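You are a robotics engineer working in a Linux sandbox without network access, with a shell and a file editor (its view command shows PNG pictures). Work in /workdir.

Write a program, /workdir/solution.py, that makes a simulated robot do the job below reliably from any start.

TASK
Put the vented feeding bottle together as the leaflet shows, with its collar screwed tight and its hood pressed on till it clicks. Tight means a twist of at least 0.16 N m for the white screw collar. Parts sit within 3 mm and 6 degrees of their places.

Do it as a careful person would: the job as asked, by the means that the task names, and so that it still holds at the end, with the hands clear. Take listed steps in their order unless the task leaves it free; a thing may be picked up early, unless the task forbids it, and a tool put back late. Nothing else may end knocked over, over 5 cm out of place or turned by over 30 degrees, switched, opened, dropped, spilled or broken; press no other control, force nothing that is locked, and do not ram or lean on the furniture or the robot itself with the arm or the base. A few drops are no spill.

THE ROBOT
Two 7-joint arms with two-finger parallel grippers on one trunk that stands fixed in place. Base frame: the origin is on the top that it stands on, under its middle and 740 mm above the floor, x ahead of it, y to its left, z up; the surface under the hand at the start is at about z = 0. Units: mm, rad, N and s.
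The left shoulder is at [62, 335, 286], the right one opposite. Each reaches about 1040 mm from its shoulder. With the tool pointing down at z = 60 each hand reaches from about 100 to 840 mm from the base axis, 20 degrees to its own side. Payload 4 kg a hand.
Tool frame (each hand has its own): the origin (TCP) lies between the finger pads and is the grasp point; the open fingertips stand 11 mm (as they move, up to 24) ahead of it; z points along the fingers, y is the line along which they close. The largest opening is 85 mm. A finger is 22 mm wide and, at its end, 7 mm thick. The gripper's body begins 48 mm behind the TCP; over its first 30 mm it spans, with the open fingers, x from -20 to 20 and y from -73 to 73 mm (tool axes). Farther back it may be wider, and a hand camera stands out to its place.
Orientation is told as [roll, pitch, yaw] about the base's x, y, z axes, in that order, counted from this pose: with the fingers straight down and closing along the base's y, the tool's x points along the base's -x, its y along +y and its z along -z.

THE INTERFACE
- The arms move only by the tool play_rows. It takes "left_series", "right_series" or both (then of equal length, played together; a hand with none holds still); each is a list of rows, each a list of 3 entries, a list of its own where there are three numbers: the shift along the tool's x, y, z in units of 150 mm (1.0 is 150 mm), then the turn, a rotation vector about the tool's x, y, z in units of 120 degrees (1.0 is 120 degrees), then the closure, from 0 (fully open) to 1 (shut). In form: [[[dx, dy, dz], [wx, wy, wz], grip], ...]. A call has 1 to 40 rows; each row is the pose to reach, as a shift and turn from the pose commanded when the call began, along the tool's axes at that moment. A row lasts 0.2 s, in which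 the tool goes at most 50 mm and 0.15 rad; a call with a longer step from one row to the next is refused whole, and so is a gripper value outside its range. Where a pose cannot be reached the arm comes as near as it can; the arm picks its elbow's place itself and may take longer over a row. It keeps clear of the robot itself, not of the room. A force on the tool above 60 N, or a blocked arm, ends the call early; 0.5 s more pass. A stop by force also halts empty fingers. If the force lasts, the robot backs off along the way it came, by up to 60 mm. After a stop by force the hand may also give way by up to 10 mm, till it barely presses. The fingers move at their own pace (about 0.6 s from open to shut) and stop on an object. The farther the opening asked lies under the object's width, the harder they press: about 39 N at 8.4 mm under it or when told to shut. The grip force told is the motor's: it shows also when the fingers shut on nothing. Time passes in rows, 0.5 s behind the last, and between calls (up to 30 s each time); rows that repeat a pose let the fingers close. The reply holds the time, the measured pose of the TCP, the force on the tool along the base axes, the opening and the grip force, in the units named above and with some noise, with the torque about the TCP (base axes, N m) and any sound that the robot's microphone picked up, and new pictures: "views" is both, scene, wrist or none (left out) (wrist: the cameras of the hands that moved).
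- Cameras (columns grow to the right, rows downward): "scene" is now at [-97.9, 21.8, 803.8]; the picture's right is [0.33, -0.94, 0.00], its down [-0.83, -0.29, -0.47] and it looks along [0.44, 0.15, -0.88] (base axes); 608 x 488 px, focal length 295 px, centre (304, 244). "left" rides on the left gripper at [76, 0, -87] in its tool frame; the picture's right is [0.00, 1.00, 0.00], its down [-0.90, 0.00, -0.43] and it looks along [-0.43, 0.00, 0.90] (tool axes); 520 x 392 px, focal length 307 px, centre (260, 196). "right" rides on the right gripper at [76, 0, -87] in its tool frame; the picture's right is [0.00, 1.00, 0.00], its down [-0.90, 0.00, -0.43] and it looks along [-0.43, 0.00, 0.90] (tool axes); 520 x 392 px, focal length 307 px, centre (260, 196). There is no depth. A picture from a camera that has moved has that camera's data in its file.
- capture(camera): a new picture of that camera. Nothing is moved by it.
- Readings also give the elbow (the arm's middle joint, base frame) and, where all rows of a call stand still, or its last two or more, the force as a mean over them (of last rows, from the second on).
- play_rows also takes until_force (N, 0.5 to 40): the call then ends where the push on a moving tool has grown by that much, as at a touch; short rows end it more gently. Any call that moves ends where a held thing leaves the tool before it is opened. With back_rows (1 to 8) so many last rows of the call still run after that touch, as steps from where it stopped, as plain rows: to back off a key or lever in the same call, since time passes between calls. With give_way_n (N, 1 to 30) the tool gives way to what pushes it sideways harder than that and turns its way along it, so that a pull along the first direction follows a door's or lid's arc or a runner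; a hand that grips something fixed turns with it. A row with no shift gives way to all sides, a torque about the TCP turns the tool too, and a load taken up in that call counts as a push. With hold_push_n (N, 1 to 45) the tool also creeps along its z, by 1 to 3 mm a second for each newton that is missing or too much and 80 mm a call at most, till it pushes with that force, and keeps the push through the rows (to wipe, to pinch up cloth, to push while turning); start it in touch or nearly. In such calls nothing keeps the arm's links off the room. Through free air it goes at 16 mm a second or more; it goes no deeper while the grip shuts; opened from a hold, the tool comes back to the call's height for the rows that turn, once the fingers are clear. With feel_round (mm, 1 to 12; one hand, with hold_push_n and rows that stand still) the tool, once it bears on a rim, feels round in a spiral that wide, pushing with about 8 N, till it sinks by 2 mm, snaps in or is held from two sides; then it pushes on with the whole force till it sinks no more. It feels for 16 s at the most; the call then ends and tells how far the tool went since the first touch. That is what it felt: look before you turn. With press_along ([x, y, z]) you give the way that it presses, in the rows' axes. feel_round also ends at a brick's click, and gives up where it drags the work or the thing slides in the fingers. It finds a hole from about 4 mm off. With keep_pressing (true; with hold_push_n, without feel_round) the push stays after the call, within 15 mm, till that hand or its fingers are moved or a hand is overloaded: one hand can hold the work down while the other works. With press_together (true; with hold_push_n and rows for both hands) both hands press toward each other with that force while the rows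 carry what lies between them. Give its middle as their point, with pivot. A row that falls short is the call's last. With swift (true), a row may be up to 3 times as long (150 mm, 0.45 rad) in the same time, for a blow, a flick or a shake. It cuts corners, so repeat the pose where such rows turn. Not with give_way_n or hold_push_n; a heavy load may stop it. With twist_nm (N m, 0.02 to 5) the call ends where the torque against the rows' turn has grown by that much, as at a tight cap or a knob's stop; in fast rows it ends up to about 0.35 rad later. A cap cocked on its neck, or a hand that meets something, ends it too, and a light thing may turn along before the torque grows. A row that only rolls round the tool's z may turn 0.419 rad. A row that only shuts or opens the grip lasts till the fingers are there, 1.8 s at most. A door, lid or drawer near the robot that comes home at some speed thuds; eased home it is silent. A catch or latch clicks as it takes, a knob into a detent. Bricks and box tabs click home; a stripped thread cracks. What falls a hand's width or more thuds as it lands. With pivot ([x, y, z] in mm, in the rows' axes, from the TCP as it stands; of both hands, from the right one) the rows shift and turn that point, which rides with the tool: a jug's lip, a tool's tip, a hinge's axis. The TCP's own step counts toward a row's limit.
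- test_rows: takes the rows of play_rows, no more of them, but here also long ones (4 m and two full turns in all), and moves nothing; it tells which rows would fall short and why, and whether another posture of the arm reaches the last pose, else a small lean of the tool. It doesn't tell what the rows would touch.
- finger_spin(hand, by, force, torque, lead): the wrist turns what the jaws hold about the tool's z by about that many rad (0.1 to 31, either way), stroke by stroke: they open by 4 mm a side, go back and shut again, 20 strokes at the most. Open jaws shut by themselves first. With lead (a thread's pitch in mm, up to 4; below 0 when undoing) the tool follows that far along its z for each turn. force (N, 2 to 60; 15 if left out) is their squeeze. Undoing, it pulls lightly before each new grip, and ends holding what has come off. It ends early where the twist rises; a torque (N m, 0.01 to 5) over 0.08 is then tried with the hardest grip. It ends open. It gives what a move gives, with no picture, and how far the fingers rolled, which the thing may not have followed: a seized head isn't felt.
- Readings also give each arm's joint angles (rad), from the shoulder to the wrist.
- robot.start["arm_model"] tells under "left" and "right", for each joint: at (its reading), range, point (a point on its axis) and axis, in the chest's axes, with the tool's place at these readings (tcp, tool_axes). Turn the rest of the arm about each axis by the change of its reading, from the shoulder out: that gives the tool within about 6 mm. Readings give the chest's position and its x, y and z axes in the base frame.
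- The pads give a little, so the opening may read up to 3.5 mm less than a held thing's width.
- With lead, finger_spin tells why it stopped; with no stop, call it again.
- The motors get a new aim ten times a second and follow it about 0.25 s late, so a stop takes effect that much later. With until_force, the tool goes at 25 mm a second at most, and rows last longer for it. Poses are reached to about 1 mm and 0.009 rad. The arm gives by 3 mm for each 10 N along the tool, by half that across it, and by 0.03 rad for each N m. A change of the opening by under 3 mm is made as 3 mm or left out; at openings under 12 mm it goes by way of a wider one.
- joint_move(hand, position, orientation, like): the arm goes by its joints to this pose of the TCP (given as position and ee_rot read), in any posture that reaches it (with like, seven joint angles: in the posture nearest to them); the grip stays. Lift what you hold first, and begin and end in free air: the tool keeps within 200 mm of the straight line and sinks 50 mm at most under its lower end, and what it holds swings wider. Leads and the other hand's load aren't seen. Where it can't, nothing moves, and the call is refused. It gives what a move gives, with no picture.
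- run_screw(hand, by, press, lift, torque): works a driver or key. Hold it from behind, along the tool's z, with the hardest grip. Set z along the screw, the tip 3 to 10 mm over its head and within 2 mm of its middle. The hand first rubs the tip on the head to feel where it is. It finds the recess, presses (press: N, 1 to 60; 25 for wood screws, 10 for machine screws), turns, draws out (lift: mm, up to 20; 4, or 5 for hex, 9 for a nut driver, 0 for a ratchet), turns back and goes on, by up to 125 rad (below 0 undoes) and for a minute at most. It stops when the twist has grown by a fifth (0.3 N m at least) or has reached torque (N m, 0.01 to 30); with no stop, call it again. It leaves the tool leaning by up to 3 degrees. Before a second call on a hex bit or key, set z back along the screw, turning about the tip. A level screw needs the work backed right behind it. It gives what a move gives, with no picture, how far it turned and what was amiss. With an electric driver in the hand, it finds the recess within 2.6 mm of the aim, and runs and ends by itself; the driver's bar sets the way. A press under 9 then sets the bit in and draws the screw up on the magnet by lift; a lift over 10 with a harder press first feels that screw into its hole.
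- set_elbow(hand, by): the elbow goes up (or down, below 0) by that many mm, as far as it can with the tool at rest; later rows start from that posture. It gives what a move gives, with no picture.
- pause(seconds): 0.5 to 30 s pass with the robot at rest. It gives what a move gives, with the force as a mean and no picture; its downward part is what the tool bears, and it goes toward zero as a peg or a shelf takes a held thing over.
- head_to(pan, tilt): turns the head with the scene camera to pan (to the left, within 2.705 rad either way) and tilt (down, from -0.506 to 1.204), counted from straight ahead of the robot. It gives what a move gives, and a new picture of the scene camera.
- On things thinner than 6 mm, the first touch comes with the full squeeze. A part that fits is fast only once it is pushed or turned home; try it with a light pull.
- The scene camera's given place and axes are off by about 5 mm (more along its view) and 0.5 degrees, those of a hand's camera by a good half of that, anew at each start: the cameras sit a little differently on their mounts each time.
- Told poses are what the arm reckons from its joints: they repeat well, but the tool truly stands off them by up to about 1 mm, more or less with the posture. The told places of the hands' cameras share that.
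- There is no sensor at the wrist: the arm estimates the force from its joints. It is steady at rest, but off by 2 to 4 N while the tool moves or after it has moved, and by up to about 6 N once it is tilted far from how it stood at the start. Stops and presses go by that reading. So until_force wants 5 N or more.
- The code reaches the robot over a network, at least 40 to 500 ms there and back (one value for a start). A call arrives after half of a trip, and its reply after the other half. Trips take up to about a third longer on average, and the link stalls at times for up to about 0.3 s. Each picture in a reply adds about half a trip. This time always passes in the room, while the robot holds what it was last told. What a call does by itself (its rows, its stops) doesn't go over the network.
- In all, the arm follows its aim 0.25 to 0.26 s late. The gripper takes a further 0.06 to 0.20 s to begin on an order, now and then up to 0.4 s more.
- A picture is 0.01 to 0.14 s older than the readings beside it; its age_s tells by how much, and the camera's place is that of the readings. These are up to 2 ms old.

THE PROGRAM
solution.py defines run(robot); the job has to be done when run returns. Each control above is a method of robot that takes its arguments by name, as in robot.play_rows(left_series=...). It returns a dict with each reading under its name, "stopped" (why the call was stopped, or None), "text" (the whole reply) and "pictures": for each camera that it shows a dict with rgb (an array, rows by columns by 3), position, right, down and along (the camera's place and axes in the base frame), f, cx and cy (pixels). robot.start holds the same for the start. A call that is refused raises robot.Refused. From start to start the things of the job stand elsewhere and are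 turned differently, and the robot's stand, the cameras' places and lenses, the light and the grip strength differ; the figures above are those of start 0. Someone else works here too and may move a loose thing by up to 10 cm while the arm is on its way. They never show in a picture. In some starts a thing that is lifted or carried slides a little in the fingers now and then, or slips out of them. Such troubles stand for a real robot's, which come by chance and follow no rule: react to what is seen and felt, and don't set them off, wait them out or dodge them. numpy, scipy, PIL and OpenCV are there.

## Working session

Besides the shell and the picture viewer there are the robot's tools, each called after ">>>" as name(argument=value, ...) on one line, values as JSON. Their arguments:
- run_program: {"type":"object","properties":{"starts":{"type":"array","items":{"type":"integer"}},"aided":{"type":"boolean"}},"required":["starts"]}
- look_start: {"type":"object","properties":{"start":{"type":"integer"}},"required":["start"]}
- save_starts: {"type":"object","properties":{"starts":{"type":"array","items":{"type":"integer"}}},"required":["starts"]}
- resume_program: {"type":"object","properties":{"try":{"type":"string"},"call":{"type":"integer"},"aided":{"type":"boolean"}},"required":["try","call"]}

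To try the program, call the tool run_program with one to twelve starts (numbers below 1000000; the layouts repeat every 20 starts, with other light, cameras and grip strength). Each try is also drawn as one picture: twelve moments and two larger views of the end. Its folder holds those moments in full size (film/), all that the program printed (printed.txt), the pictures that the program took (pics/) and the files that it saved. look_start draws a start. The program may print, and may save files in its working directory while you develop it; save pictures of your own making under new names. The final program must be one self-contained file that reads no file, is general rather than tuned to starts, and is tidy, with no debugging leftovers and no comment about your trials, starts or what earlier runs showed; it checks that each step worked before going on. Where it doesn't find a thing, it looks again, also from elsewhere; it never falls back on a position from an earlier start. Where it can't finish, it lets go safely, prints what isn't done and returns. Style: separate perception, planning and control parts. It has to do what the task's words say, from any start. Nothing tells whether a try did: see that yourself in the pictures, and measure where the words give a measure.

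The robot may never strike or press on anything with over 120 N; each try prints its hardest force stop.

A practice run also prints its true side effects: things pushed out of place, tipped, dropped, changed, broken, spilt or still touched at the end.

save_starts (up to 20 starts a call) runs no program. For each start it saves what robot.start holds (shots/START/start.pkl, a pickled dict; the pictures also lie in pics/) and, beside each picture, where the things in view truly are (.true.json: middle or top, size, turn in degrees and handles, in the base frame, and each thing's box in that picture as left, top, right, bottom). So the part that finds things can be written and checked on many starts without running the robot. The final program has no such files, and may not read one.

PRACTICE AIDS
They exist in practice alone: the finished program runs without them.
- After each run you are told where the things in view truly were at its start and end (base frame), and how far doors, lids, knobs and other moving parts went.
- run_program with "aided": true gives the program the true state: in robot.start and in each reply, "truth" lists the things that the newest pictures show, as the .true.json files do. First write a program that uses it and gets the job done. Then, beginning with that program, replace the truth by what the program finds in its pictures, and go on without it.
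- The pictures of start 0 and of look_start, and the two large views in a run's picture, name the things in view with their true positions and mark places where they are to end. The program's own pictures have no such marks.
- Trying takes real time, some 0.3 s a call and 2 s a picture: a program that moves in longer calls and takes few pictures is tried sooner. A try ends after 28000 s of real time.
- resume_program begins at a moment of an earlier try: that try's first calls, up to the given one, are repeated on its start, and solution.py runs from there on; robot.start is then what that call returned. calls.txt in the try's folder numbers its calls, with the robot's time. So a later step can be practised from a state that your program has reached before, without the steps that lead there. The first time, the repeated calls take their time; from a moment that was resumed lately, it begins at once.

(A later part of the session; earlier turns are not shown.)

```bash
cd /workdir && cat src/c_plan.py
```

```text
# ======================================================================================
# Planning: arm postures, room round the arms, and the choice of arm and grasp
# ======================================================================================

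TRAVEL_HEIGHT = 360.0       # of the TCP, for moves by the joints: above all on the table
MEETING_HEIGHT = 420.0      # where a part goes from hand to hand
HOVER = 60.0                # a last look is taken this far back from a grasp
FAR_HOVER = 140.0
CARRY_GAP = 22.0            # a carried part passes this far above the bottle
PLAY = 16.0                 # the fingers open this much wider than a part
PRESS_OPENING = 14.0
SWINGS = (0, 20, -20, 40, -40, 60, -60, 90, -90, 120, -120, 150, -150)     # degrees, of a load about its axis


def hand_spheres(opening):
    """Spheres (x, y, z, radius) that cover a hand and its wrist, in the tool frame."""
    half, tip = opening / 2, tip_reach(opening)
    side = [(x, half + 4.5 + flare, z, 5.0) for x in (-7, 0, 7)
            for z, flare in ((tip - 5, 0), (tip - 15, 1), (tip - 25, 3), (tip - 34, 5))]
    side += [(0, half + 14, -28, 15), (0, half + 16, -48, 17), (0, 52, -70, 22),
             (0, 42, -92, 22), (62, 25, -152, 28)]
    middle = [(0, 0, -72, 24), (0, 0, -112, 40), (0, 0, -155, 44), (0, 0, -205, 46),
              (0, 0, -255, 48), (80, 0, -98, 18), (55, 0, -105, 15), (-42, 0, -100, 18)]
    return np.array(side + [(x, -y, z, r) for x, y, z, r in side] + middle, float)


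class ArmModel:
    """A shoulder-elbow-wrist arm, taken with its elbow up."""

    def __init__(self, start, side):
        model = start["arm_model"][side]
        chest = np.array(start["chest axes"]).T
        points = np.array(model["point"] + [model["tcp"]]) @ chest.T + start["chest position"]
        axes = unit(np.array(model["axis"]) @ chest.T)
        for i, reading in enumerate(model["at"]):      # stretch the arm straight up
            back = turn(-reading * axes[i])
            points[i + 1:] = (points[i + 1:] - points[i]) @ back.T + points[i]
            axes[i + 1:] = axes[i + 1:] @ back.T
        self.side = side
        self.outward = 1.0 if side == "left" else -1.0
        self.shoulder = np.array([*points[0, :2], points[1, 2]])
        self.upper, self.fore, self.hand = np.diff(points[[1, 3, 5, 7], 2])
        self.signs = np.sign(axes[np.arange(7), [2, 1, 2, 1, 2, 1, 2]])
        self.limits = np.array(model["range"])

    def frame(self, joints):
        q = np.asarray(joints) * self.signs
        upper = Rotation.from_euler("ZYZ", q[:3]).as_matrix()
        fore = upper @ turn([0.0, q[3], 0.0])
        hand = fore @ Rotation.from_euler("ZYZ", q[4:]).as_matrix()
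        p = self.shoulder + self.upper * upper[:, 2] + self.fore * fore[:, 2] + self.hand * hand[:, 2]
        return Frame(p, hand * [-1, -1, 1])

    def postures(self, places, axes):
        """Joint angles, elbows, wrists and the ease (1 is plenty, below 0 fails) of poses."""
        wrists = places - self.hand * axes[:, :, 2]
        span = wrists - self.shoulder
        length = np.linalg.norm(span, axis=1)
        a, b = self.upper, self.fore
        bend = np.arccos(np.clip((length ** 2 - a * a - b * b) / (2 * a * b), -1, 1))
        pan = np.arctan2(span[:, 1], span[:, 0])
        pitch = np.arccos(span[:, 2] / length) - np.arctan2(b * np.sin(bend), a + b * np.cos(bend))
        elbows = self.shoulder + a * np.c_[np.sin(pitch) * np.cos(pan), np.sin(pitch) * np.sin(pan), np.cos(pitch)]
        fore = Rotation.from_euler("ZY", np.c_[pan, pitch + bend]).as_matrix()
        m = fore.transpose(0, 2, 1) @ (axes * [-1, -1, 1])
        joints = np.c_[pan, pitch, 0 * pan, bend, np.arctan2(m[:, 1, 2], m[:, 0, 2]),
                       np.arccos(np.clip(m[:, 2, 2], -1, 1)), np.arctan2(m[:, 2, 1], -m[:, 2, 0])]
        if abs(joints[0, 4]) > np.pi / 2 + 0.3:         # the same pose with the wrist bent back
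            joints[:, 5] *= -1
            joints[:, [4, 6]] -= np.pi * np.sign(joints[:, [4, 6]])
        joints *= self.signs
        spare = np.minimum(joints - self.limits[:, 0], self.limits[:, 1] - joints)
        ease = (spare / [0.6, 0.3, 0.3, 0.25, 0.8, 0.2, 0.9]).min(axis=1)
        ease = np.minimum(ease, (a + b - 6 - length) / 30)
        ease = np.minimum(ease, 0.4 + 2 * np.abs(joints[:, 5]))
        if len(joints) > 1 and np.abs(np.diff(joints, axis=0)).max() > 1.0:
            ease[:] = -1.0
        return joints, elbows, wrists, ease

    def joints(self, frame):
        return self.postures(frame.p[None], frame.R[None])[0][0]

    def spheres(self, frames, opening):
        """Spheres over the hand and links at all those frames, and the ease of the worst."""
        places, axes = np.array([f.p for f in frames]), np.array([f.R for f in frames])
        _, elbows, wrists, ease = self.postures(places, axes)
        local = hand_spheres(opening)
        hand = places[:, None] + np.einsum("nij,kj->nki", axes, local[:, :3])
        share = np.linspace(0, 1, 6)[None, :, None]
        links = np.concatenate([wrists[:, None] + share * (elbows - wrists)[:, None],
                                elbows[:, None] + 0.45 * share * (self.shoulder - elbows)[:, None]], axis=1)
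        radii = np.r_[local[:, 3], np.full(links.shape[1], 56.0)]
        centres = np.concatenate([hand, links], axis=1)
        return np.c_[centres.reshape(-1, 3), np.tile(radii, len(frames))], float(ease.min())

    def aloft(self, frame):
        """The frame raised to the travel height, and drawn in as far as the reach needs."""
        high = frame.at_height(max(TRAVEL_HEIGHT, frame.p[2]))
        span = high.p - self.hand * high.R[:, 2] - self.shoulder
        level = np.hypot(*span[:2])
        wanted = np.clip(level, 170.0, np.sqrt(max(675.0 ** 2 - span[2] ** 2, 200.0 ** 2)))
        return high.shifted(unit(span * [1, 1, 0]) * (wanted - level))

    def parked(self):
        out = heading(self.outward * 1.5)
        return Frame(self.shoulder * [1, 1, 0] + 215 * out + 440 * UP, tool_axes(self.outward * np.pi))


def along(*corners, step=45.0):
    """Frames along the straight path through those corners."""
    frames = [corners[0]]
    for a, b in zip(corners, corners[1:]):
        distance, angle = a.gap(b)
        count = int(max(distance / step, angle / 0.3)) + 1
        frames += [a.toward(b, k / count) if angle > 1e-3 else a.shifted((b.p - a.p) * k / count)
                   for k in range(1, count + 1)]
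    return frames


class Obstacles:
    """Everything an arm must keep off. Room is a distance over the distance wished for."""

    def __init__(self, world, arms, without=()):
        self.leaflet = world.leaflet
        self.spheres = np.zeros((0, 4))
        mast = unit(np.array([-100.0, 0.0, 670.0]))
        self.posts = [(Pose(np.zeros(3)), 130.0, 55.0, 25.0), (Pose(np.array([55.0, 0, 85])), 50.0, 45.0, 25.0),
                      (Pose(130 * UP, mast), 800.0, 35.0, 60.0)]
        self.posts += [(Pose(arm.shoulder * [1, 1, 0]), 330.0, 55.0, 25.0) for arm in arms.values()]
        for part, pose in world.places.items():
            if part not in without:
                height = world.stack_top() if part is BOTTLE else part.height
                self.posts.append((pose, height, part.radius, 25.0 if part in (BOTTLE, TUBE) else 12.0))

    def with_arm(self, arm, frame, opening):
        self.spheres = arm.spheres([frame], opening)[0]
        self.spheres = self.spheres[self.spheres[:, 3] > 10]
        return self

    def rooms(self, spheres):
        centres, radii = spheres[:, :3], spheres[:, 3]
        rooms = [((centres[:, 2] - radii) / np.where(radii > 10, 18.0, 0.1)).min()]
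        for pose, length, radius, wish in self.posts:
            offset = centres - pose.foot
            height = offset @ pose.axis
            beside = np.sqrt(np.maximum((offset ** 2).sum(axis=1) - height ** 2, 0)) - radius
            beyond = np.abs(height - length / 2) - length / 2
            gap = np.hypot(np.maximum(beside, 0), np.maximum(beyond, 0)) + np.minimum(np.maximum(beside, beyond), 0)
            rooms.append((gap - radii).min() / wish)
        if self.leaflet is not None:
            x, y, z = ((centres - self.leaflet.p) @ self.leaflet.R).T
            front = unit(np.array([-LEAFLET_HEIGHT, LEAFLET_LEAN]))
            back = unit(np.array([LEAFLET_HEIGHT, LEAFLET_DEPTH - LEAFLET_LEAN]))
            off = np.max([front[0] * y + front[1] * z, back[0] * (y - LEAFLET_DEPTH) + back[1] * z,
                          z - LEAFLET_HEIGHT], axis=0)
            aside = np.abs(x) - LEAFLET_WIDTH / 2
            gap = np.where((off > 0) & (aside > 0), np.hypot(off, aside), np.maximum(off, aside))
            rooms.append((gap - radii).min() / 55.0)
        if len(self.spheres):
            big = spheres[radii > 10]
            gap = np.linalg.norm(big[:, None, :3] - self.spheres[:, :3], axis=2) - big[:, 3:] - self.spheres[:, 3]
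            rooms.append((gap / np.where((big[:, 3:] > 50) | (self.spheres[:, 3] > 50), 70.0, 12.0)).min() + 0.5)
        return rooms


@dataclass(frozen=True, eq=False)
class Grasp:
    side: str
    frame: Frame
    handle: Part            # what the fingers take
    merit: float = 0.0


def merit_of(rooms):
    """Near 1 where all rooms are ample; the tightest one counts most."""
    return float(1 - np.sum(np.exp(-2.2 * np.array(rooms))) * 1.5)


def seat_frame(hold, seat, axes):
    """The tool frame, turned as near to axes as may be, that puts a held part at its seat."""
    axes = turn_onto(axes @ hold.axis, seat.axis) @ axes
    return Frame(seat.foot - axes @ hold.foot, axes)


def grasp_frame(part, pose, axes):
    """The tool frame, with about those axes, whose pads take the part squarely at its gripping height."""
    if pose.is_upside_down:
        pose = Pose(pose.at(part.height), -pose.axis)
    jaws = axes[:, 1]
    axes = turn_onto(jaws, unit(jaws - (jaws @ pose.axis) * pose.axis)) @ axes
    slant = angle_between(-axes[:, 2], pose.axis)
    middle = pose.at(part.tips + 6 * abs(np.cos(slant)) + 5 * np.sin(slant) + 6 * np.sin(slant) ** 3)
    if part is FLANGE:      # the corners of the fingertips stay off the floor
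        middle[2] = max(middle[2], SHAPES[PLUG].lowest(pose) + 2 - 6 * axes[2, 2] + 11 * abs(axes[2, 0]))
    return Frame(middle - (tip_reach(part.width) - 6) * axes[:, 2], axes)


class Planner:
    def __init__(self, start, world):
        self.world = world
        self.arms = {side: ArmModel(start, side) for side in SIDES}

    def obstacles(self, side, without=(), holder=None):
        """What that arm has to keep off while the other one is parked, or is at the holder's grasp."""
        other = self.arms[SIDES[side == "left"]]
        frame, opening = (holder.frame, BOTTLE.width) if holder else (other.parked(), FULL_OPENING)
        return Obstacles(self.world, self.arms, without).with_arm(other, frame, opening)

    def rooms(self, side, frames, opening, obstacles):
        spheres, ease = self.arms[side].spheres(frames, opening)
        return [ease] if ease <= 0 else [ease] + obstacles.rooms(spheres)

    def carrying(self, part, hold, frame):
        """The frame at the height where the held part clears the bottle."""
        return frame.shifted(UP * (self.world.stack_top() + CARRY_GAP - hold.carried_by(frame).foot[2]))

    def beside(self, frame):
        """The frame shifted on its level till the camera sees the top of the bottle, past a held part."""
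        eye, ray = frame.p + frame.R @ CAMERA_PLACE, frame.R @ [-0.16, 0.0, 1.0]
        offset = self.world.places[BOTTLE].at(self.world.stack_top()) - eye
        return frame.shifted(offset - ray * offset[2] / ray[2])

    def carry_rooms(self, side, part, hold, start, down, obstacles):
        """The rooms on the way of a held part from start to its seat, and of the hand from there on."""
        arm, opening = self.arms[side], part.width + PLAY
        over = self.carrying(part, hold, down)
        rooms = self.rooms(side, along(start, self.carrying(part, hold, start), self.beside(over), over), opening, obstacles[0])
        return rooms + self.rooms(side, along(down, over, arm.aloft(over)), opening, obstacles[1])

    def in_sight(self, part, frame):
        """Whether the hand's camera has a free view of the part from there."""
        eye, aim = frame.p + frame.R @ CAMERA_PLACE, self.world.places[part].at(part.tips)
        return not any(SHAPES[other].hides(pose, aim + 10 * np.eye(3), eye).any() for other, pose in self.world.others(part))

    def grasps(self, part, handle, leans, shunned):
        """The ways to put the fingers round a loose part; their merit counts the slant and earlier bad luck."""
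        pose, yaws, rolls = self.world.places[part], np.radians(np.arange(0, 360, 12)), [0.0]
        if pose.lies and not pose.is_upside_down:
            yaws, rolls = np.arctan2(pose.axis[1], pose.axis[0]) + np.array([0.0, np.pi]), [0.0, 0.25, -0.25, 0.5, -0.5]
        for lean, yaw, roll in itertools.product(np.radians(leans), yaws, rolls):
            frame = grasp_frame(handle, pose, turn(roll * pose.axis) @ tool_axes(yaw, lean))
            misses = sum(abs(frame.R[:, 1] @ other.frame.R[:, 1]) > 0.92 for other in shunned)
            for side in SIDES:
                repeats = sum(side == other.side and frame.gap(other.frame)[1] < 0.2 for other in shunned)
                yield Grasp(side, frame, handle, -1.2 * abs(lean) * (not pose.lies) - abs(roll) - 0.15 * (misses + repeats ** 3))

    def approach_rooms(self, grasp, obstacles):
        far = grasp.frame.backed(FAR_HOVER)
        path = along(self.arms[grasp.side].aloft(far), far, grasp.frame)
        return self.rooms(grasp.side, path, grasp.handle.width + PLAY, obstacles)

    def pick(self, part, favoured, shunned):
        """The best grasp from which a part can be carried straight to its seat, or None."""
        world, best = self.world, None
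        pose = world.places[part]
        if not pose.stands and part is not TUBE:
            return None
        obstacles = {side: [self.obstacles(side, [part] + [BOTTLE] * world.on_bottle(part)), self.obstacles(side, [part, BOTTLE])]
                     for side in SIDES}
        for grasp in self.grasps(part, part, [0, 12, -12, 24, -24] + [36, -36, -48] * pose.lies, shunned):
            side, frame, merit = grasp.side, grasp.frame, grasp.merit - 0.12 * (grasp.side != favoured)
            if best and best.merit > 1 + merit:
                continue
            rooms, hold = self.approach_rooms(grasp, obstacles[side][0]), pose.within(frame)
            if min(rooms) > 0:
                merit -= 0.5 * (not self.in_sight(part, frame)) + 0.3 * angle_between(-UP, hold.axis) * pose.lies
                onward, down = self.setting(side, part, hold, frame, SWINGS if pose.lies else [0], obstacles[side])
                merit += merit_of(rooms) + onward - 1
                if down and (not best or merit > best.merit):
                    best = Grasp(side, frame, part, merit)
        return best

    def setting(self, side, part, hold, start, swings=SWINGS, obstacles=None):
        """The merit and the frame at which a hand that is now at start best sets its load on the bottle."""
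        best, obstacles = (-np.inf, None), obstacles or [self.obstacles(side, [BOTTLE])] * 2
        for swing in np.radians(swings):
            down = seat_frame(hold, self.world.seat_of(part), turn(UP * swing) @ start.R)
            rooms = self.carry_rooms(side, part, hold, start, down, obstacles)
            if min(rooms) > 0 and merit_of(rooms) - 0.4 * abs(swing) > best[0]:
                best = merit_of(rooms) - 0.4 * abs(swing), down
        return best

    def open_spots(self, part):
        """The roomiest places on the table, between the things known to stand on it, and the part's own place."""
        world, obstacles = self.world, Obstacles(self.world, self.arms)
        homes = np.array([pose.foot for pose in world.homes.values()])
        known = np.vstack([homes, world.leaflet.p + LEAFLET_DEPTH * world.leaflet.R[:, 1]] + [arm.shoulder for arm in self.arms.values()])
        grid = [spot for spot in grid_over(known.min(axis=0)[:2], known.max(axis=0)[:2], 30.0)
                if np.linalg.norm(homes - spot, axis=1).min() > 125]        # clear of the trays
        grid.sort(key=lambda spot: -min(obstacles.rooms(np.r_[spot[:2], 60.0, 1.0][None])))
        return apart(grid, 130.0, 4) + [world.homes[part].foot] * (part is not TUBE)

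    def landing(self, part, grasp, hold, lean, spots):
        """The merit and the frame at which the hand of that grasp, with that lean, best sets its load on one of the spots."""
        best, arm, obstacles = (-np.inf, None), self.arms[grasp.side], self.obstacles(grasp.side, [part])
        for spot, yaw in itertools.product(spots, np.radians(np.arange(0, 360, 20))):
            axes = tool_axes(yaw, lean)
            down = Frame(resting(part, axes @ hold.axis, 0.0).foot + spot - axes @ hold.foot, axes)
            away = down.backed(FAR_HOVER)
            for frames in ([down], along(arm.aloft(down), down, away, arm.aloft(away))):
                rooms = self.rooms(grasp.side, frames, grasp.handle.width + PLAY, obstacles)
                if min(rooms) <= 0 or merit_of(rooms) <= best[0]:
                    break
            else:
                best = merit_of(rooms), down
        return best

    def free_grasps(self, part, handle, leans, shunned):
        """The grasps on a fallen part that there is room for, the best first."""
        obstacles, free = {side: self.obstacles(side, [part]) for side in SIDES}, []
        for grasp in self.grasps(part, handle, leans, shunned):
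            rooms = self.approach_rooms(grasp, obstacles[grasp.side])
            if min(rooms) > 0:
                free.append(replace(grasp, merit=grasp.merit + merit_of(rooms)))
        return sorted(free, key=lambda grasp: -grasp.merit)

    def righting(self, part, shunned):
        """A grasp on a fallen part, and a frame that sets it down in the open and as upright as may be; or None."""
        options, best, spots, tried = [], (-np.inf, None), self.open_spots(part), set()
        for grasp in self.free_grasps(part, FLANGE if part is PLUG else part, range(-60, 49, 12), shunned):
            hold = self.world.places[part].within(grasp.frame)
            upright = np.arctan2(-hold.axis[0], -hold.axis[2])      # the lean at which the part would be so
            for lean in {np.clip(upright, -limit, min(limit, 0.75)) for limit in np.radians([30, 45, 60, 75])}:
                topples = np.interp(abs(upright - lean), [0, 0.5, 0.8, 0.9], [0, 0.2, 0.8, 3.5])
                options.append((grasp.merit - topples - 0.2 * lean ** 2, grasp, hold, lean))
        for merit, grasp, hold, lean in sorted(options, key=lambda option: -option[0]):
            kind = grasp.side, round(lean, 1), round(hold.axis[0], 1)
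            if merit > best[0] and kind not in tried and len(tried) < 30:
                tried.add(kind)
                onward, down = self.landing(part, grasp, hold, lean, spots)
                if down and merit + onward - 1 > best[0]:
                    best = merit + onward - 1, (grasp, down)
        return best[1]

    def meetings(self, part, grasp):
        """The ways, best first, in which the hand of that grasp can offer the part's top to the other one."""
        hold, other = self.world.places[part].within(grasp.frame), SIDES[grasp.side == "left"]
        obstacles, found = {side: self.obstacles(side) for side in SIDES}, []
        for x, skew, roll in itertools.product((350.0, 480.0), (-0.4, 0.0, 0.4), np.radians(np.arange(0, 360, 45))):
            yaw = self.arms[other].outward * np.pi / 2 + skew
            pose = Pose(np.array([x, 0.0, MEETING_HEIGHT]), heading(yaw))
            offer = seat_frame(hold, pose, turn(roll * pose.axis) @ tool_axes(yaw, np.pi / 2))
            rooms = self.rooms(grasp.side, along(offer, offer.backed(FAR_HOVER)), FULL_OPENING, obstacles[grasp.side])
            for jaws in np.outer([1, -1], np.cross(pose.axis, offer.R[:, 1])):
                frame = grasp_frame(part, pose, np.c_[np.cross(pose.axis, jaws), jaws, -pose.axis])
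                both = rooms + self.rooms(other, along(frame.backed(FAR_HOVER), frame), FULL_OPENING, obstacles[other])
                if min(both) > 0:
                    found.append((offer, Grasp(other, frame, part, merit_of(both)), pose.within(frame)))
        return sorted(found, key=lambda meeting: -meeting[1].merit)

    def turning_over(self, part, shunned):
        """For a part that stands on its head: a grasp, the frame at which it is offered to the other hand,
        that hand's grasp, and the frame that sets it down; or None."""
        spots = self.open_spots(part)
        for grasp in self.free_grasps(part, FLANGE if part is PLUG else part, range(-36, 37, 12), shunned)[:6]:
            for offer, taking, hold in self.meetings(part, grasp)[:1]:
                _, down = self.landing(part, taking, hold, 0.0, spots)
                if down:
                    return grasp, offer, taking, down
        return None

    def screwing(self):
        """The grasps of the hand that holds the bottle and of the one that turns the collar."""
        bottle, collar = self.world.places[BOTTLE], self.world.seat_of(COLLAR)
        best = None
        for side in SIDES:
            top = self.arms[SIDES[side == "left"]]
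            to_bottle = bottle.foot - top.shoulder
            facing = np.arctan2(to_bottle[1], to_bottle[0]) + np.pi
            turning = grasp_frame(COLLAR, collar, tool_axes(facing))
            sweep = [grasp_frame(COLLAR, collar, tool_axes(facing + a)) for a in np.linspace(1.5, -1.5, 9)]
            sweep = along(top.aloft(turning), turning, sweep[0]) + sweep
            around = self.obstacles(side, [BOTTLE])
            for yaw in np.radians(np.arange(0, 360, 7.5)):
                frame = Frame(bottle.at(BOTTLE.tips) - 5 * heading(yaw), tool_axes(yaw, np.radians(60)))
                holder = Grasp(side, frame, BOTTLE)
                rooms = self.rooms(side, along(*self.holder_path(holder)), FULL_OPENING, around)
                if min(rooms) > 0:
                    rooms += self.rooms(top.side, sweep, 70.0, self.obstacles(top.side, [BOTTLE], holder))
                if min(rooms) > 0 and (best is None or merit_of(rooms) > best[1].merit):
                    best = holder, Grasp(top.side, turning, COLLAR, merit_of(rooms))
        return best

    def pressing(self, favoured, top, start):
        """The grasp at which the nearly shut fingertips stand on the top of the hood."""
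        best = None
        for side, arm in self.arms.items():
            obstacles = self.obstacles(side, [BOTTLE])
            for axes in [start.R] + [tool_axes(yaw) for yaw in np.radians(np.arange(0, 360, 15))]:
                frame = Frame(top - tip_reach(PRESS_OPENING) * axes[:, 2], axes)
                rooms = self.rooms(side, along(arm.aloft(frame), frame), FULL_OPENING, obstacles)
                merit = merit_of(rooms) - 0.3 * (side != favoured) - 0.2 * (axes is not start.R)
                if min(rooms) > 0 and angle_between(-axes[:, 2], UP) < 0.45 and (best is None or merit > best.merit):
                    best = Grasp(side, frame, HOOD, merit)
        return best

    def holder_path(self, holder):
        back = -unit(holder.frame.R[:, 2] * [1, 1, 0])
        near = holder.frame.shifted(55 * back + 18 * UP)
        above = holder.frame.shifted(75 * back + 120 * UP)
        return self.arms[holder.side].aloft(above), above, near, holder.frame

    def lookouts(self, side, further=False):
        """Frames from which that hand's camera overlooks the table."""
        out = self.arms[side].outward
        spots = ((270, 200, 90), (540, 200, 90), (330, -40, 115))
        if further:
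            spots = ((420, 330, 110), (520, 40, 65), (330, 90, 180), (250, 0, 20))
        return [self.arms[side].aloft(Frame(np.array([x, out * y, 410.0]), tool_axes(-out * np.radians(yaw))))
                for x, y, yaw in spots]

    def viewpoints(self, side, target):
        """Up to three frames from which that hand's camera sees the target, each from another side."""
        arm, frames = self.arms[side], []
        to_target = target - arm.shoulder
        for yaw in np.arctan2(to_target[1], to_target[0]) + np.array([1.2, np.pi, -1.2, 2.2, -2.2, 0.7, -0.7]):
            frame = arm.aloft(Frame(target - 90 * heading(yaw), tool_axes(yaw)))
            sight = unit(frame.R.T @ (target - frame.p) - CAMERA_PLACE)
            if angle_between(sight, CAMERA_AXIS) < 0.5 and arm.spheres([frame], FULL_OPENING)[1] > 0.1:
                frames.append(frame)
        return frames[:3]

    def swivels(self, side, frame, holder=None):
        """Frames turned about the tool's z, as far apart as there is room for."""
        obstacles, angles = self.obstacles(side, holder=holder), [0.0, 0.0]
        for end, sign in enumerate((-1, 1)):
            for angle in sign * np.arange(0.25, 1.8, 0.25):
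                turned = Frame(frame.p, frame.R @ turn(UP * angle))
                if min(self.rooms(side, along(frame, turned), FULL_OPENING, obstacles)) < 0.45:
                    break
                angles[end] = angle
        low = max(angles[0], min(-1.0, angles[1] - 2.0))
        return [Frame(frame.p, frame.R @ turn(UP * a)) for a in (low, min(angles[1], low + 2.0)) if a]
```

```bash
cd /workdir && sed -n 1,300p src/d_control.py
```

```text
# ======================================================================================
# Control: the hands, and the steps of the job
# ======================================================================================

ROW_SHIFT, ROW_TURN, MOST_ROWS = 150.0, np.radians(120.0), 40
STILL = (np.zeros(3), np.zeros(3))
TOUCH = 6.0                 # N
TIGHT_TWIST = 0.5           # N m, well over the 0.16 asked for
ATTEMPTS = 9


class Setback(Exception):
    """A step went wrong in a way that another attempt may mend."""


class Failure(Exception):
    """The job can't be finished."""


class Link:
    """The robot, its latest readings, and how many clicks it has heard."""

    def __init__(self, robot):
        self.robot = robot
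        self.readings = dict(robot.start)
        self.clicks = 0

    def call(self, control, **arguments):
        try:
            reply = getattr(self.robot, control)(**arguments)
        except self.robot.Refused as refusal:
            raise Setback(f"the robot refused {control} ({refusal})") from refusal
        self.readings.update(reply)
        self.clicks += any(line.strip().startswith("heard") and ("snap" in line or "click" in line)
                           for line in reply["text"].splitlines())
        return reply


class Hand:
    def __init__(self, link, arm):
        self.link, self.arm, self.side = link, arm, arm.side
        self.asked = FULL_OPENING
        self.load = None
        self.way_out = []       # frames that lead it off the bottle's side
        self.is_parked = False

    def read(self, name):
        return np.array(self.link.readings[f"{self.side}_{name}"], float)

    @property
    def frame(self):
        return Frame(self.read("position"), Rotation.from_euler("xyz", self.read("ee_rot")).as_matrix() @ TOOL_DOWN)

    @property
    def opening(self):
        return float(self.read("gripper_width"))

    def holds(self, part):
        """Whether the fingers have been stopped by something of the part's width."""
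        if part is TEAT:
            return 1.2 < self.read("finger_force") and self.opening < part.width
        return abs(self.opening - part.width) < 4.5

    def play(self, rows, **options):
        closure = float(np.clip(1 - self.asked / FULL_OPENING, 0, 1))
        series = [[list(shift / ROW_SHIFT), list(swing / ROW_TURN), closure] for shift, swing in rows]
        self.is_parked = False
        stopped = self.link.call("play_rows", **{f"{self.side}_series": series}, **options)["stopped"]
        if self.load and "left the tool" in (stopped or ""):
            self.drop_load()
        return stopped

    def drop_load(self):
        part, self.load = self.load.part, None
        raise Setback(f"the {part.name} slipped out of the fingers")

    def move(self, goal, stride=30.0):
        """Goes straight to a goal in free air, easing in and out."""
        start = self.frame
        shift = start.R.T @ (goal.p - start.p)
        swing = Rotation.from_matrix(start.R.T @ goal.R).as_rotvec()
        count = int(1.5 * max(np.linalg.norm(shift) / stride, np.linalg.norm(swing) / 0.13)) + 1
        if count >= MOST_ROWS:
            self.move(start.toward(goal, 0.5), stride)
            return self.move(goal, stride)
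        shares = np.arange(1, count + 1) / count
        stopped = self.play([(share * shift, share * swing) for share in np.r_[shares ** 2 * (3 - 2 * shares), 1.0]])
        if stopped or self.frame.gap(goal)[0] > 15:
            raise Setback(f"the {self.side} hand didn't get where it was sent ({stopped or 'out of reach'})")

    def settle(self, goal):
        """Moves, and takes out the small error that is left."""
        self.move(goal)
        distance, angle = self.frame.gap(goal)
        if distance > 0.35 or angle > 0.005:
            self.move(goal)

    def feel(self, goal, force=TOUCH):
        """Goes slowly to the goal or till it meets that force, and tells whether it did."""
        start = self.frame
        shift = start.R.T @ (goal.p - start.p)
        count = min(int(np.linalg.norm(shift) / 2.5) + 1, MOST_ROWS)
        return bool(self.play([(shift * k / count, np.zeros(3)) for k in range(1, count + 1)], until_force=force))

    def press(self, force):
        """Pushes straight down with that force; the arm gives by a mm for every 3 N."""
        return self.feel(self.frame.shifted(-UP * (8 + force / 2)), force)

    def grip(self, opening):
        if opening != self.asked or abs(opening - self.opening) > 2:
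            self.asked = opening
            self.play([STILL] * 6)

    def take_hold(self, part):
        """Shuts the fingers, and tells whether they come to hold the part with a steady force."""
        self.grip(part.squeeze)
        for _ in range(4):
            force = self.read("finger_force")
            self.link.call("pause", seconds=0.5)
            if abs(self.read("finger_force") - force) < 2 + 0.12 * force:
                return self.holds(part)
        return False

    def rise(self):
        here = self.frame
        if here.p[2] < TRAVEL_HEIGHT - 5:
            self.move(self.arm.aloft(here), stride=42.0)

    def swing_to(self, goal):
        """Goes by the joints, high over the table, in pieces short enough to foresee."""
        self.rise()
        self.is_parked = False
        first, last = self.read("joint angles"), self.arm.joints(goal)
        count = int(np.max(np.abs(last - first) / [1.0, 1.0, 1.0, 1.2, 1.2, 1.2, 7.0])) + 1
        for k in range(1, count + 1):
            joints = first + (last - first) * k / count
            frame = goal if k == count else self.arm.frame(joints)
            frame = frame.at_height(max(frame.p[2], TRAVEL_HEIGHT))
            self.link.call("joint_move", hand=self.side, position=list(frame.p), like=list(joints),
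                           orientation=list(Rotation.from_matrix(frame.R @ TOOL_DOWN).as_euler("xyz")))

    def travel(self, goal):
        """Goes to a goal in free air: straight where that is near, else from above."""
        distance, angle = self.frame.gap(goal)
        if distance > 110 or angle > 0.1:
            self.swing_to(self.arm.aloft(goal))
        if self.frame.gap(goal)[0] > 2:
            self.move(goal, stride=42.0)

    def park(self):
        if not self.is_parked:
            self.swing_to(self.arm.parked())
            self.is_parked = True

    def withdraw(self):
        """Takes the empty hand off whatever it is at, and opens it."""
        if self.opening < FULL_OPENING - 3:
            self.grip(FULL_OPENING if self.way_out else min(max(self.opening + PLAY, self.asked), FULL_OPENING))
        while self.way_out:
            self.move(self.way_out.pop())
        if self.frame.p[2] < 205:
            self.move(self.frame.backed(np.clip(180 - self.frame.p[2], 65, FAR_HOVER)))
        self.grip(FULL_OPENING)

    def look(self):
        picture = self.link.call("capture", camera=self.side)["pictures"][self.side]
        return View(picture, self.side, self.frame, self.opening)


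class Job:
    def __init__(self, robot):
        self.link = Link(robot)
        self.world = World()
        self.eyes = Eyes(self.world)
        self.planner = Planner(robot.start, self.world)
        self.hands = {side: Hand(self.link, self.planner.arms[side]) for side in SIDES}
        self.working = self.hands["left"]
        self.shunned = []       # grasps at which the present step went wrong
        self.jammed = False
        self.screwed = 0.0      # how far the collar has been turned
        self.clicks_before = 0

    def use(self, side):
        """Parks the other hand and returns this one."""
        self.hands[SIDES[side == "left"]].park()
        self.working = self.hands[side]
        return self.working

    def sides(self):
        return sorted(SIDES, key=lambda side: side != self.working.side)

    # ---- looking ----

    def views_from(self, side, frames):
        for frame in frames:
            try:
                self.use(side).swing_to(frame)
            except Setback as setback:
                print(f"A look is left out: {setback}.")
            else:
                yield self.working.look()

    def survey(self):
        for hand in self.hands.values():
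            hand.rise()
        views = []
        for further in (False, True):
            for side in self.sides():
                views += self.views_from(side, self.planner.lookouts(side, further))
            missing = self.eyes.survey(views)
            if not missing:
                return
        raise Failure("not found: " + ", ".join(missing))

    def searching(self, place, thorough):
        """Yields ever more views, and how far round the place they are to be searched."""
        views = []
        if not thorough:
            if angle_between(-self.working.frame.R[:, 2], UP) < 0.6:
                views.append(self.working.look())
                yield views, 130
            for side in self.sides():
                for view in self.views_from(side, self.planner.viewpoints(side, place)):
                    views.append(view)
                    yield views, 200
        for further in (False, True):
            for side in self.sides():
                views += self.views_from(side, self.planner.lookouts(side, further))
            yield views, 1000

    def find(self, thing, place, thorough=False):
        """Looks for a thing near a place, then from round it, then all over the table."""
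        world, eyes = self.world, self.eyes
        if thing is not BOTTLE:
            eyes.lose(thing)
        at_bottle = thing is not BOTTLE and np.hypot(*(place - world.places[BOTTLE].foot)[:2]) < 90
        for views, reach in self.searching(place, thorough):
            if eyes.locate(thing, views, place, reach) or at_bottle and eyes.locate_on_top(thing, views, reach):
                return
        raise Failure(f"the {thing.name} is not to be found")

    def measure(self, hand, thing):
        if not self.eyes.measure(thing, hand.look()):
            raise Setback(f"the {thing.name} is not where it was")

    def close_in(self, hand, thing, grasp, holder=None):
        """Brings the open fingers round the top part of a thing, measuring it from ever nearer."""
        def goal():
            return grasp_frame(grasp.handle, self.world.members(thing)[0][1], grasp.frame.R)

        start = goal().backed(HOVER + 20 if holder else FAR_HOVER)
        hand.travel(start)
        hand.grip(FULL_OPENING)
        calibrated = self.eyes.begin(thing, hand.side)
        self.measure(hand, thing)
        if not calibrated:
            for frame in self.planner.swivels(hand.side, start, holder):
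                hand.move(frame)
                self.measure(hand, thing)
            hand.move(start)
        hand.move(goal().backed(HOVER))
        self.measure(hand, thing)
        hand.asked = grasp.handle.width + PLAY
        hand.settle(goal().backed(35))
        if hand.feel(goal(), 7.0) and hand.frame.gap(goal())[0] > 2.5:
            raise Setback(f"the fingers touched something on their way to the {thing.name}")
        self.measure(hand, thing)
        distance = hand.frame.gap(goal())[0]
        if distance > 7:
            raise Setback(f"the {thing.name} has been moved")
        self.eyes.end(thing, hand.side)
        if distance > 1.2:
            hand.settle(goal())

    # ---- fitting a part ----

    def seize(self, part, grasp):
        hand = self.use(grasp.side)
        self.shunned.append(grasp)
        self.close_in(hand, part, grasp)
        if not hand.take_hold(grasp.handle):
            raise Setback(f"the fingers didn't get hold of the {part.name}")
        self.shunned.pop()
        return hand

    def lift_fallen(self, part, grasp):
        hand = self.seize(part, grasp)
        origin = self.world.places.pop(part)
        hand.load = Load(part, origin, origin.within(hand.frame), np.zeros(3))
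        hand.move(hand.frame.backed(30).shifted(UP * 30), stride=25.0)
        return hand

    def set_down(self, hand, down):
        """Sets the load on the table at that frame, and looks how it stands there."""
        hand.travel(down.shifted(UP * 25))
        hand.feel(down.shifted(-10 * UP))
        part, hand.load = hand.load.part, None
        hand.withdraw()
```

```bash
cd /workdir && sed -n 301,600p src/d_control.py
```

```text
        self.find(part, down.p)

    def stand_up(self, part):
        """Takes a part that has fallen over or into a tight spot, and sets it down where it is easier to take."""
        plan = self.planner.righting(part, self.shunned)
        if plan is None:
            raise Setback(f"no hand can take the {part.name}")
        grasp, down = plan
        self.set_down(self.lift_fallen(part, grasp), down)

    def turn_over(self, part):
        """Passes a part that stands on its head from hand to hand, and sets it down the right way up."""
        plan = self.planner.turning_over(part, self.shunned)
        if plan is None:
            return self.stand_up(part)
        grasp, offer, taking, down = plan
        giver, taker = self.lift_fallen(part, grasp), self.hands[taking.side]
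        giver.swing_to(offer.backed(30))
        giver.settle(offer)
        if not giver.holds(grasp.handle):
            giver.drop_load()
        taker.swing_to(taking.frame.backed(FAR_HOVER))
        taker.asked = part.width + PLAY
        taker.settle(taking.frame.backed(40))
        taker.feel(taking.frame, 7.0)
        if not taker.take_hold(part):
            taker.grip(FULL_OPENING)
            taker.move(taking.frame.backed(FAR_HOVER))
            taker.park()
            raise Setback(f"the {part.name} didn't pass from hand to hand")
        held = giver.load.pose.carried_by(giver.frame).within(taker.frame)
        giver.load, taker.load, self.working = None, Load(part, self.world.homes[part], held, np.zeros(3)), taker
        giver.grip(FULL_OPENING)
        giver.move(offer.backed(FAR_HOVER))
        giver.park()
        self.set_down(taker, down)

    def take(self, part):
        for _ in range(4):
            grasp = self.planner.pick(part, self.working.side, self.shunned)
            if grasp:
                break
            if self.world.places[part].is_upside_down:
                self.turn_over(part)
            else:
                self.stand_up(part)
        else:
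            raise Setback(f"the {part.name} doesn't come to stand")
        hand = self.seize(part, grasp)
        hand.load = self.eyes.take_up(part, hand.look())
        if not hand.load:
            raise Setback(f"the {part.name} isn't seen in the fingers")
        del self.world.places[part]
        return hand

    def check_load(self, hand):
        """Looks how the load sits in the fingers now, and returns the view."""
        view = hand.look()
        if not self.eyes.follow(hand.load, view) and not hand.holds(hand.load.part):
            hand.drop_load()
        return view

    def aim(self, hand):
        """Carries the load up to the bottle, looks at both, and returns the tool's axes for seating it."""
        load = hand.load
        hand.move(self.planner.carrying(load.part, load.pose, hand.frame), stride=25.0)
        for _ in range(3):
            expected = self.world.places[BOTTLE].foot
            _, down = self.planner.setting(hand.side, load.part, load.pose, hand.frame)
            if down is None:
                raise Setback(f"the {hand.side} hand can't bring the {load.part.name} to the bottle")
            views, over = [], self.planner.carrying(load.part, load.pose, down)
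            for height in (0, 90):
                hand.move(self.planner.beside(over.shifted(UP * height)), stride=25.0)
                views.append(self.check_load(hand))
                if self.eyes.locate(BOTTLE, views[-1:], expected, 130, [(load.part, load.pose.carried_by(hand.frame))]):
                    break
            else:
                raise Setback("the bottle is not where it was")
            if len(views) == 1 and np.linalg.norm(self.world.places[BOTTLE].foot - expected) < 15:
                return down.R
        raise Setback("the bottle doesn't stay in its place")

    def seating(self, hand, axes):
        return seat_frame(hand.load.pose, self.world.seat_of(hand.load.part), axes)

    def lower(self, hand, axes):
        """Brings the load down to a little above its seat."""
        load = hand.load
        over = self.planner.carrying(load.part, load.pose, self.seating(hand, axes))
        gap = UP * min(over.p[2] - self.seating(hand, axes).p[2], 45.0 if load.part is TUBE else 30.0)
        hand.move(over, stride=25.0)
        hand.move(self.seating(hand, axes).shifted(gap))
        self.check_load(hand)
        hand.settle(self.seating(hand, axes).shifted(gap))

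    def push_home(self, hand):
        """Sets the load on its seat and pushes on it. Tells whether it went down far enough."""
        part, goal = hand.load.part, self.seating(hand, hand.frame.R)
        touched = hand.feel(goal.shifted(-7 * UP))
        for force in (part.push / 2, part.push):
            if touched and force and (hand.frame.p[2] > goal.p[2] + part.ride + 1.0 or part is PLUG and force < part.push):
                hand.press(force)
        return hand.frame.p[2] < goal.p[2] + part.ride + part.leeway and (touched or part is TEAT)

    def set_on(self, hand):
        for _ in range(3):
            self.lower(hand, self.aim(hand))
            if self.push_home(hand):
                return
        raise Setback(f"the {hand.load.part.name} doesn't go on")

    def let_go(self, hand):
        part, seated = hand.load.part, self.seating(hand, hand.frame.R)
        hand.load = None
        if part is TEAT:        # free of the pinch it slips over the boss, pushed by its flange
            hand.grip(part.width + 1)
            hand.feel(seated.shifted(-8 * UP))
            if hand.frame.p[2] > seated.p[2] + 1.0:
                hand.press(25.0)
        hand.grip(part.width + PLAY)
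        hand.move(hand.frame.shifted(UP * 65))
        hand.grip(FULL_OPENING)

    def is_seated(self, part):
        """Looks whether the part sits on the bottle as it should."""
        hand, views = self.working, []
        for rise in (0, 40):
            if rise:
                hand.move(self.planner.beside(hand.frame.shifted(UP * rise)))
            views.append(hand.look())
            pose = self.eyes.inspect(part, views)
            if pose and self.world.at_seat(part, pose, 3.0 if part is TEAT else 8.0, part.leeway + 1.0):
                return True
        return False

    def fit_part(self, part):
        hand = self.take(part)
        if not (self.world.at_seat(part, hand.load.origin, 2.0, 10.0) and self.push_home(hand)):
            self.set_on(hand)
        self.let_go(hand)
        if not self.is_seated(part):
            raise Setback(f"the {part.name} doesn't sit right")
        self.world.fitted.append(part)

    # ---- screwing and clicking ----

    def hold_bottle(self, holder):
        hand = self.use(holder.side)
        aloft, above, near, frame = self.planner.holder_path(holder)
        hand.swing_to(aloft)
        hand.grip(FULL_OPENING)
        hand.move(above, stride=42.0)
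        hand.way_out = [above]
        if self.eyes.has_moved(hand.look()):
            raise Setback("the bottle has been moved")
        hand.settle(near)
        hand.way_out.append(near)
        if hand.feel(frame, 7.0) and hand.frame.gap(frame)[0] > 12:
            raise Setback("the fingers touched something on their way to the bottle")
        if not hand.take_hold(BOTTLE):
            raise Setback("the fingers didn't get hold of the bottle")

    def spin(self, hand, by):
        """Turns the collar, and tells whether the twist rose to what is asked."""
        reply = self.link.call("finger_spin", hand=hand.side, by=by, force=15.0, torque=TIGHT_TWIST,
                               lead=np.sign(by) * THREAD_PITCH)
        hand.asked = hand.opening
        self.screwed += reply["fingers rolled"]
        return "rose to the torque" in reply["text"]

    def tighten(self):
        world, plan = self.world, self.planner.screwing()
        if plan is None:
            raise Failure("the hands can't reach the bottle and its collar together")
        holder, turner = plan
        self.hold_bottle(holder)
        hand = self.working = self.hands[turner.side]
        self.close_in(hand, BOTTLE, turner, holder)
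        if self.jammed:
            self.spin(hand, -7.0)
        if not any(self.spin(hand, 14.0) for _ in range(3)):
            raise Setback("the collar doesn't get tight")
        world.tight = True
        hand.withdraw()
        self.jammed = not (self.is_seated(COLLAR) or abs(self.screwed / (2 * np.pi) * THREAD_PITCH - THREAD_TRAVEL) < 0.5)
        if self.jammed:
            world.tight = False
            raise Setback("the collar got tight before it was down")
        self.withdraw()

    def click_hood(self):
        hand = self.working
        top = self.world.seat_of(HOOD).at(HOOD.height)
        grasp = self.planner.pressing(hand.side, top, hand.frame)
        if grasp is None:
            raise Setback("no hand can press on the hood")
        hand = self.use(grasp.side)
        hand.travel(grasp.frame.backed(45))
        self.eyes.begin(BOTTLE, hand.side)
        self.measure(hand, BOTTLE)
        frame = grasp.frame.shifted(self.world.seat_of(HOOD).at(HOOD.height) - top)
        hand.asked = PRESS_OPENING
        hand.settle(frame.shifted(UP * 20))
        hand.grip(PRESS_OPENING)
        hand.feel(frame.shifted(-4 * UP))
        if self.link.clicks == self.clicks_before:
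            hand.press(40.0)
        if self.link.clicks == self.clicks_before:
            hand.play([STILL] * 15, hold_push_n=45.0, press_along=list(hand.frame.R.T @ -UP))
        hand.move(frame.shifted(UP * 45))
        hand.grip(FULL_OPENING)
        if self.link.clicks == self.clicks_before or not self.is_seated(HOOD):
            raise Setback("the hood hasn't clicked home")
        self.world.clicked = True

    # ---- the whole job ----

    def put_back(self, hand):
        """Sets the load down where it was taken from."""
        load = hand.load
        down = seat_frame(load.pose, load.origin, hand.frame.R)
        lifted = self.planner.carrying(load.part, load.pose, hand.frame)
        hand.move(lifted if hand.frame.p[2] < TRAVEL_HEIGHT else hand.arm.aloft(down), stride=25.0)
        hand.move(self.planner.carrying(load.part, load.pose, down), stride=25.0)
        hand.settle(down.shifted(UP * (STAND.height + 10 if load.part is TUBE else 15)))
        hand.feel(down.shifted(-5 * UP))
        hand.load = None
        self.world.places[load.part] = load.origin

    def withdraw(self):
        """Frees both hands and takes them off the things: the one on top first."""
        if self.working.load:
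            self.put_back(self.working)
        self.working.withdraw()
        for hand in self.hands.values():
            if hand.way_out and hand is not self.working:
                self.use(hand.side).withdraw()

    def recover(self, part, thorough):
        """After a setback: frees the hands, and finds out where things are now."""
        world, last = self.world, self.working.frame.p
        try:
            self.withdraw()
        except Setback:
            self.withdraw()
        if part not in world.fitted:
            self.find(part, world.places[part].at(part.tips) if part in world.places else last, thorough)
        if part in world.fitted or not world.on_bottle(part):
            self.find(BOTTLE, world.places[BOTTLE].foot, thorough)

    def persist(self, part, step, *arguments):
        """Does a step that has to do with the part, again and again if need be."""
        self.shunned = []
        for attempt in range(ATTEMPTS):
            try:
                return step(*arguments)
            except Setback as setback:
                print(f"Another attempt is needed: {setback}.")
                self.recover(part, thorough=attempt % 3 == 2)
        raise Failure(f"{ATTEMPTS} attempts at the {part.name} went wrong")

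    def assemble(self):
        self.survey()
        for part in ORDER:
            self.clicks_before = self.link.clicks
            self.persist(part, self.fit_part, part)
            if part is COLLAR:
                self.persist(part, self.tighten)
        self.persist(HOOD, self.click_hood)

    def finish(self):
        """Lets go of everything and takes the hands clear."""
        for _ in range(2):
            try:
                self.withdraw()
                return self.working.rise()
            except Setback as setback:
                print(f"While the hands were taken clear, {setback}.")


def run(robot):
    job = Job(robot)
    try:
        job.assemble()
    except (Failure, Setback) as trouble:
        print(f"Stopped, because {trouble}. Not done: {'; '.join(job.world.left_to_do())}.")
    else:
        print("The bottle is put together: the collar is tight and the hood has clicked.")
    job.finish()
```

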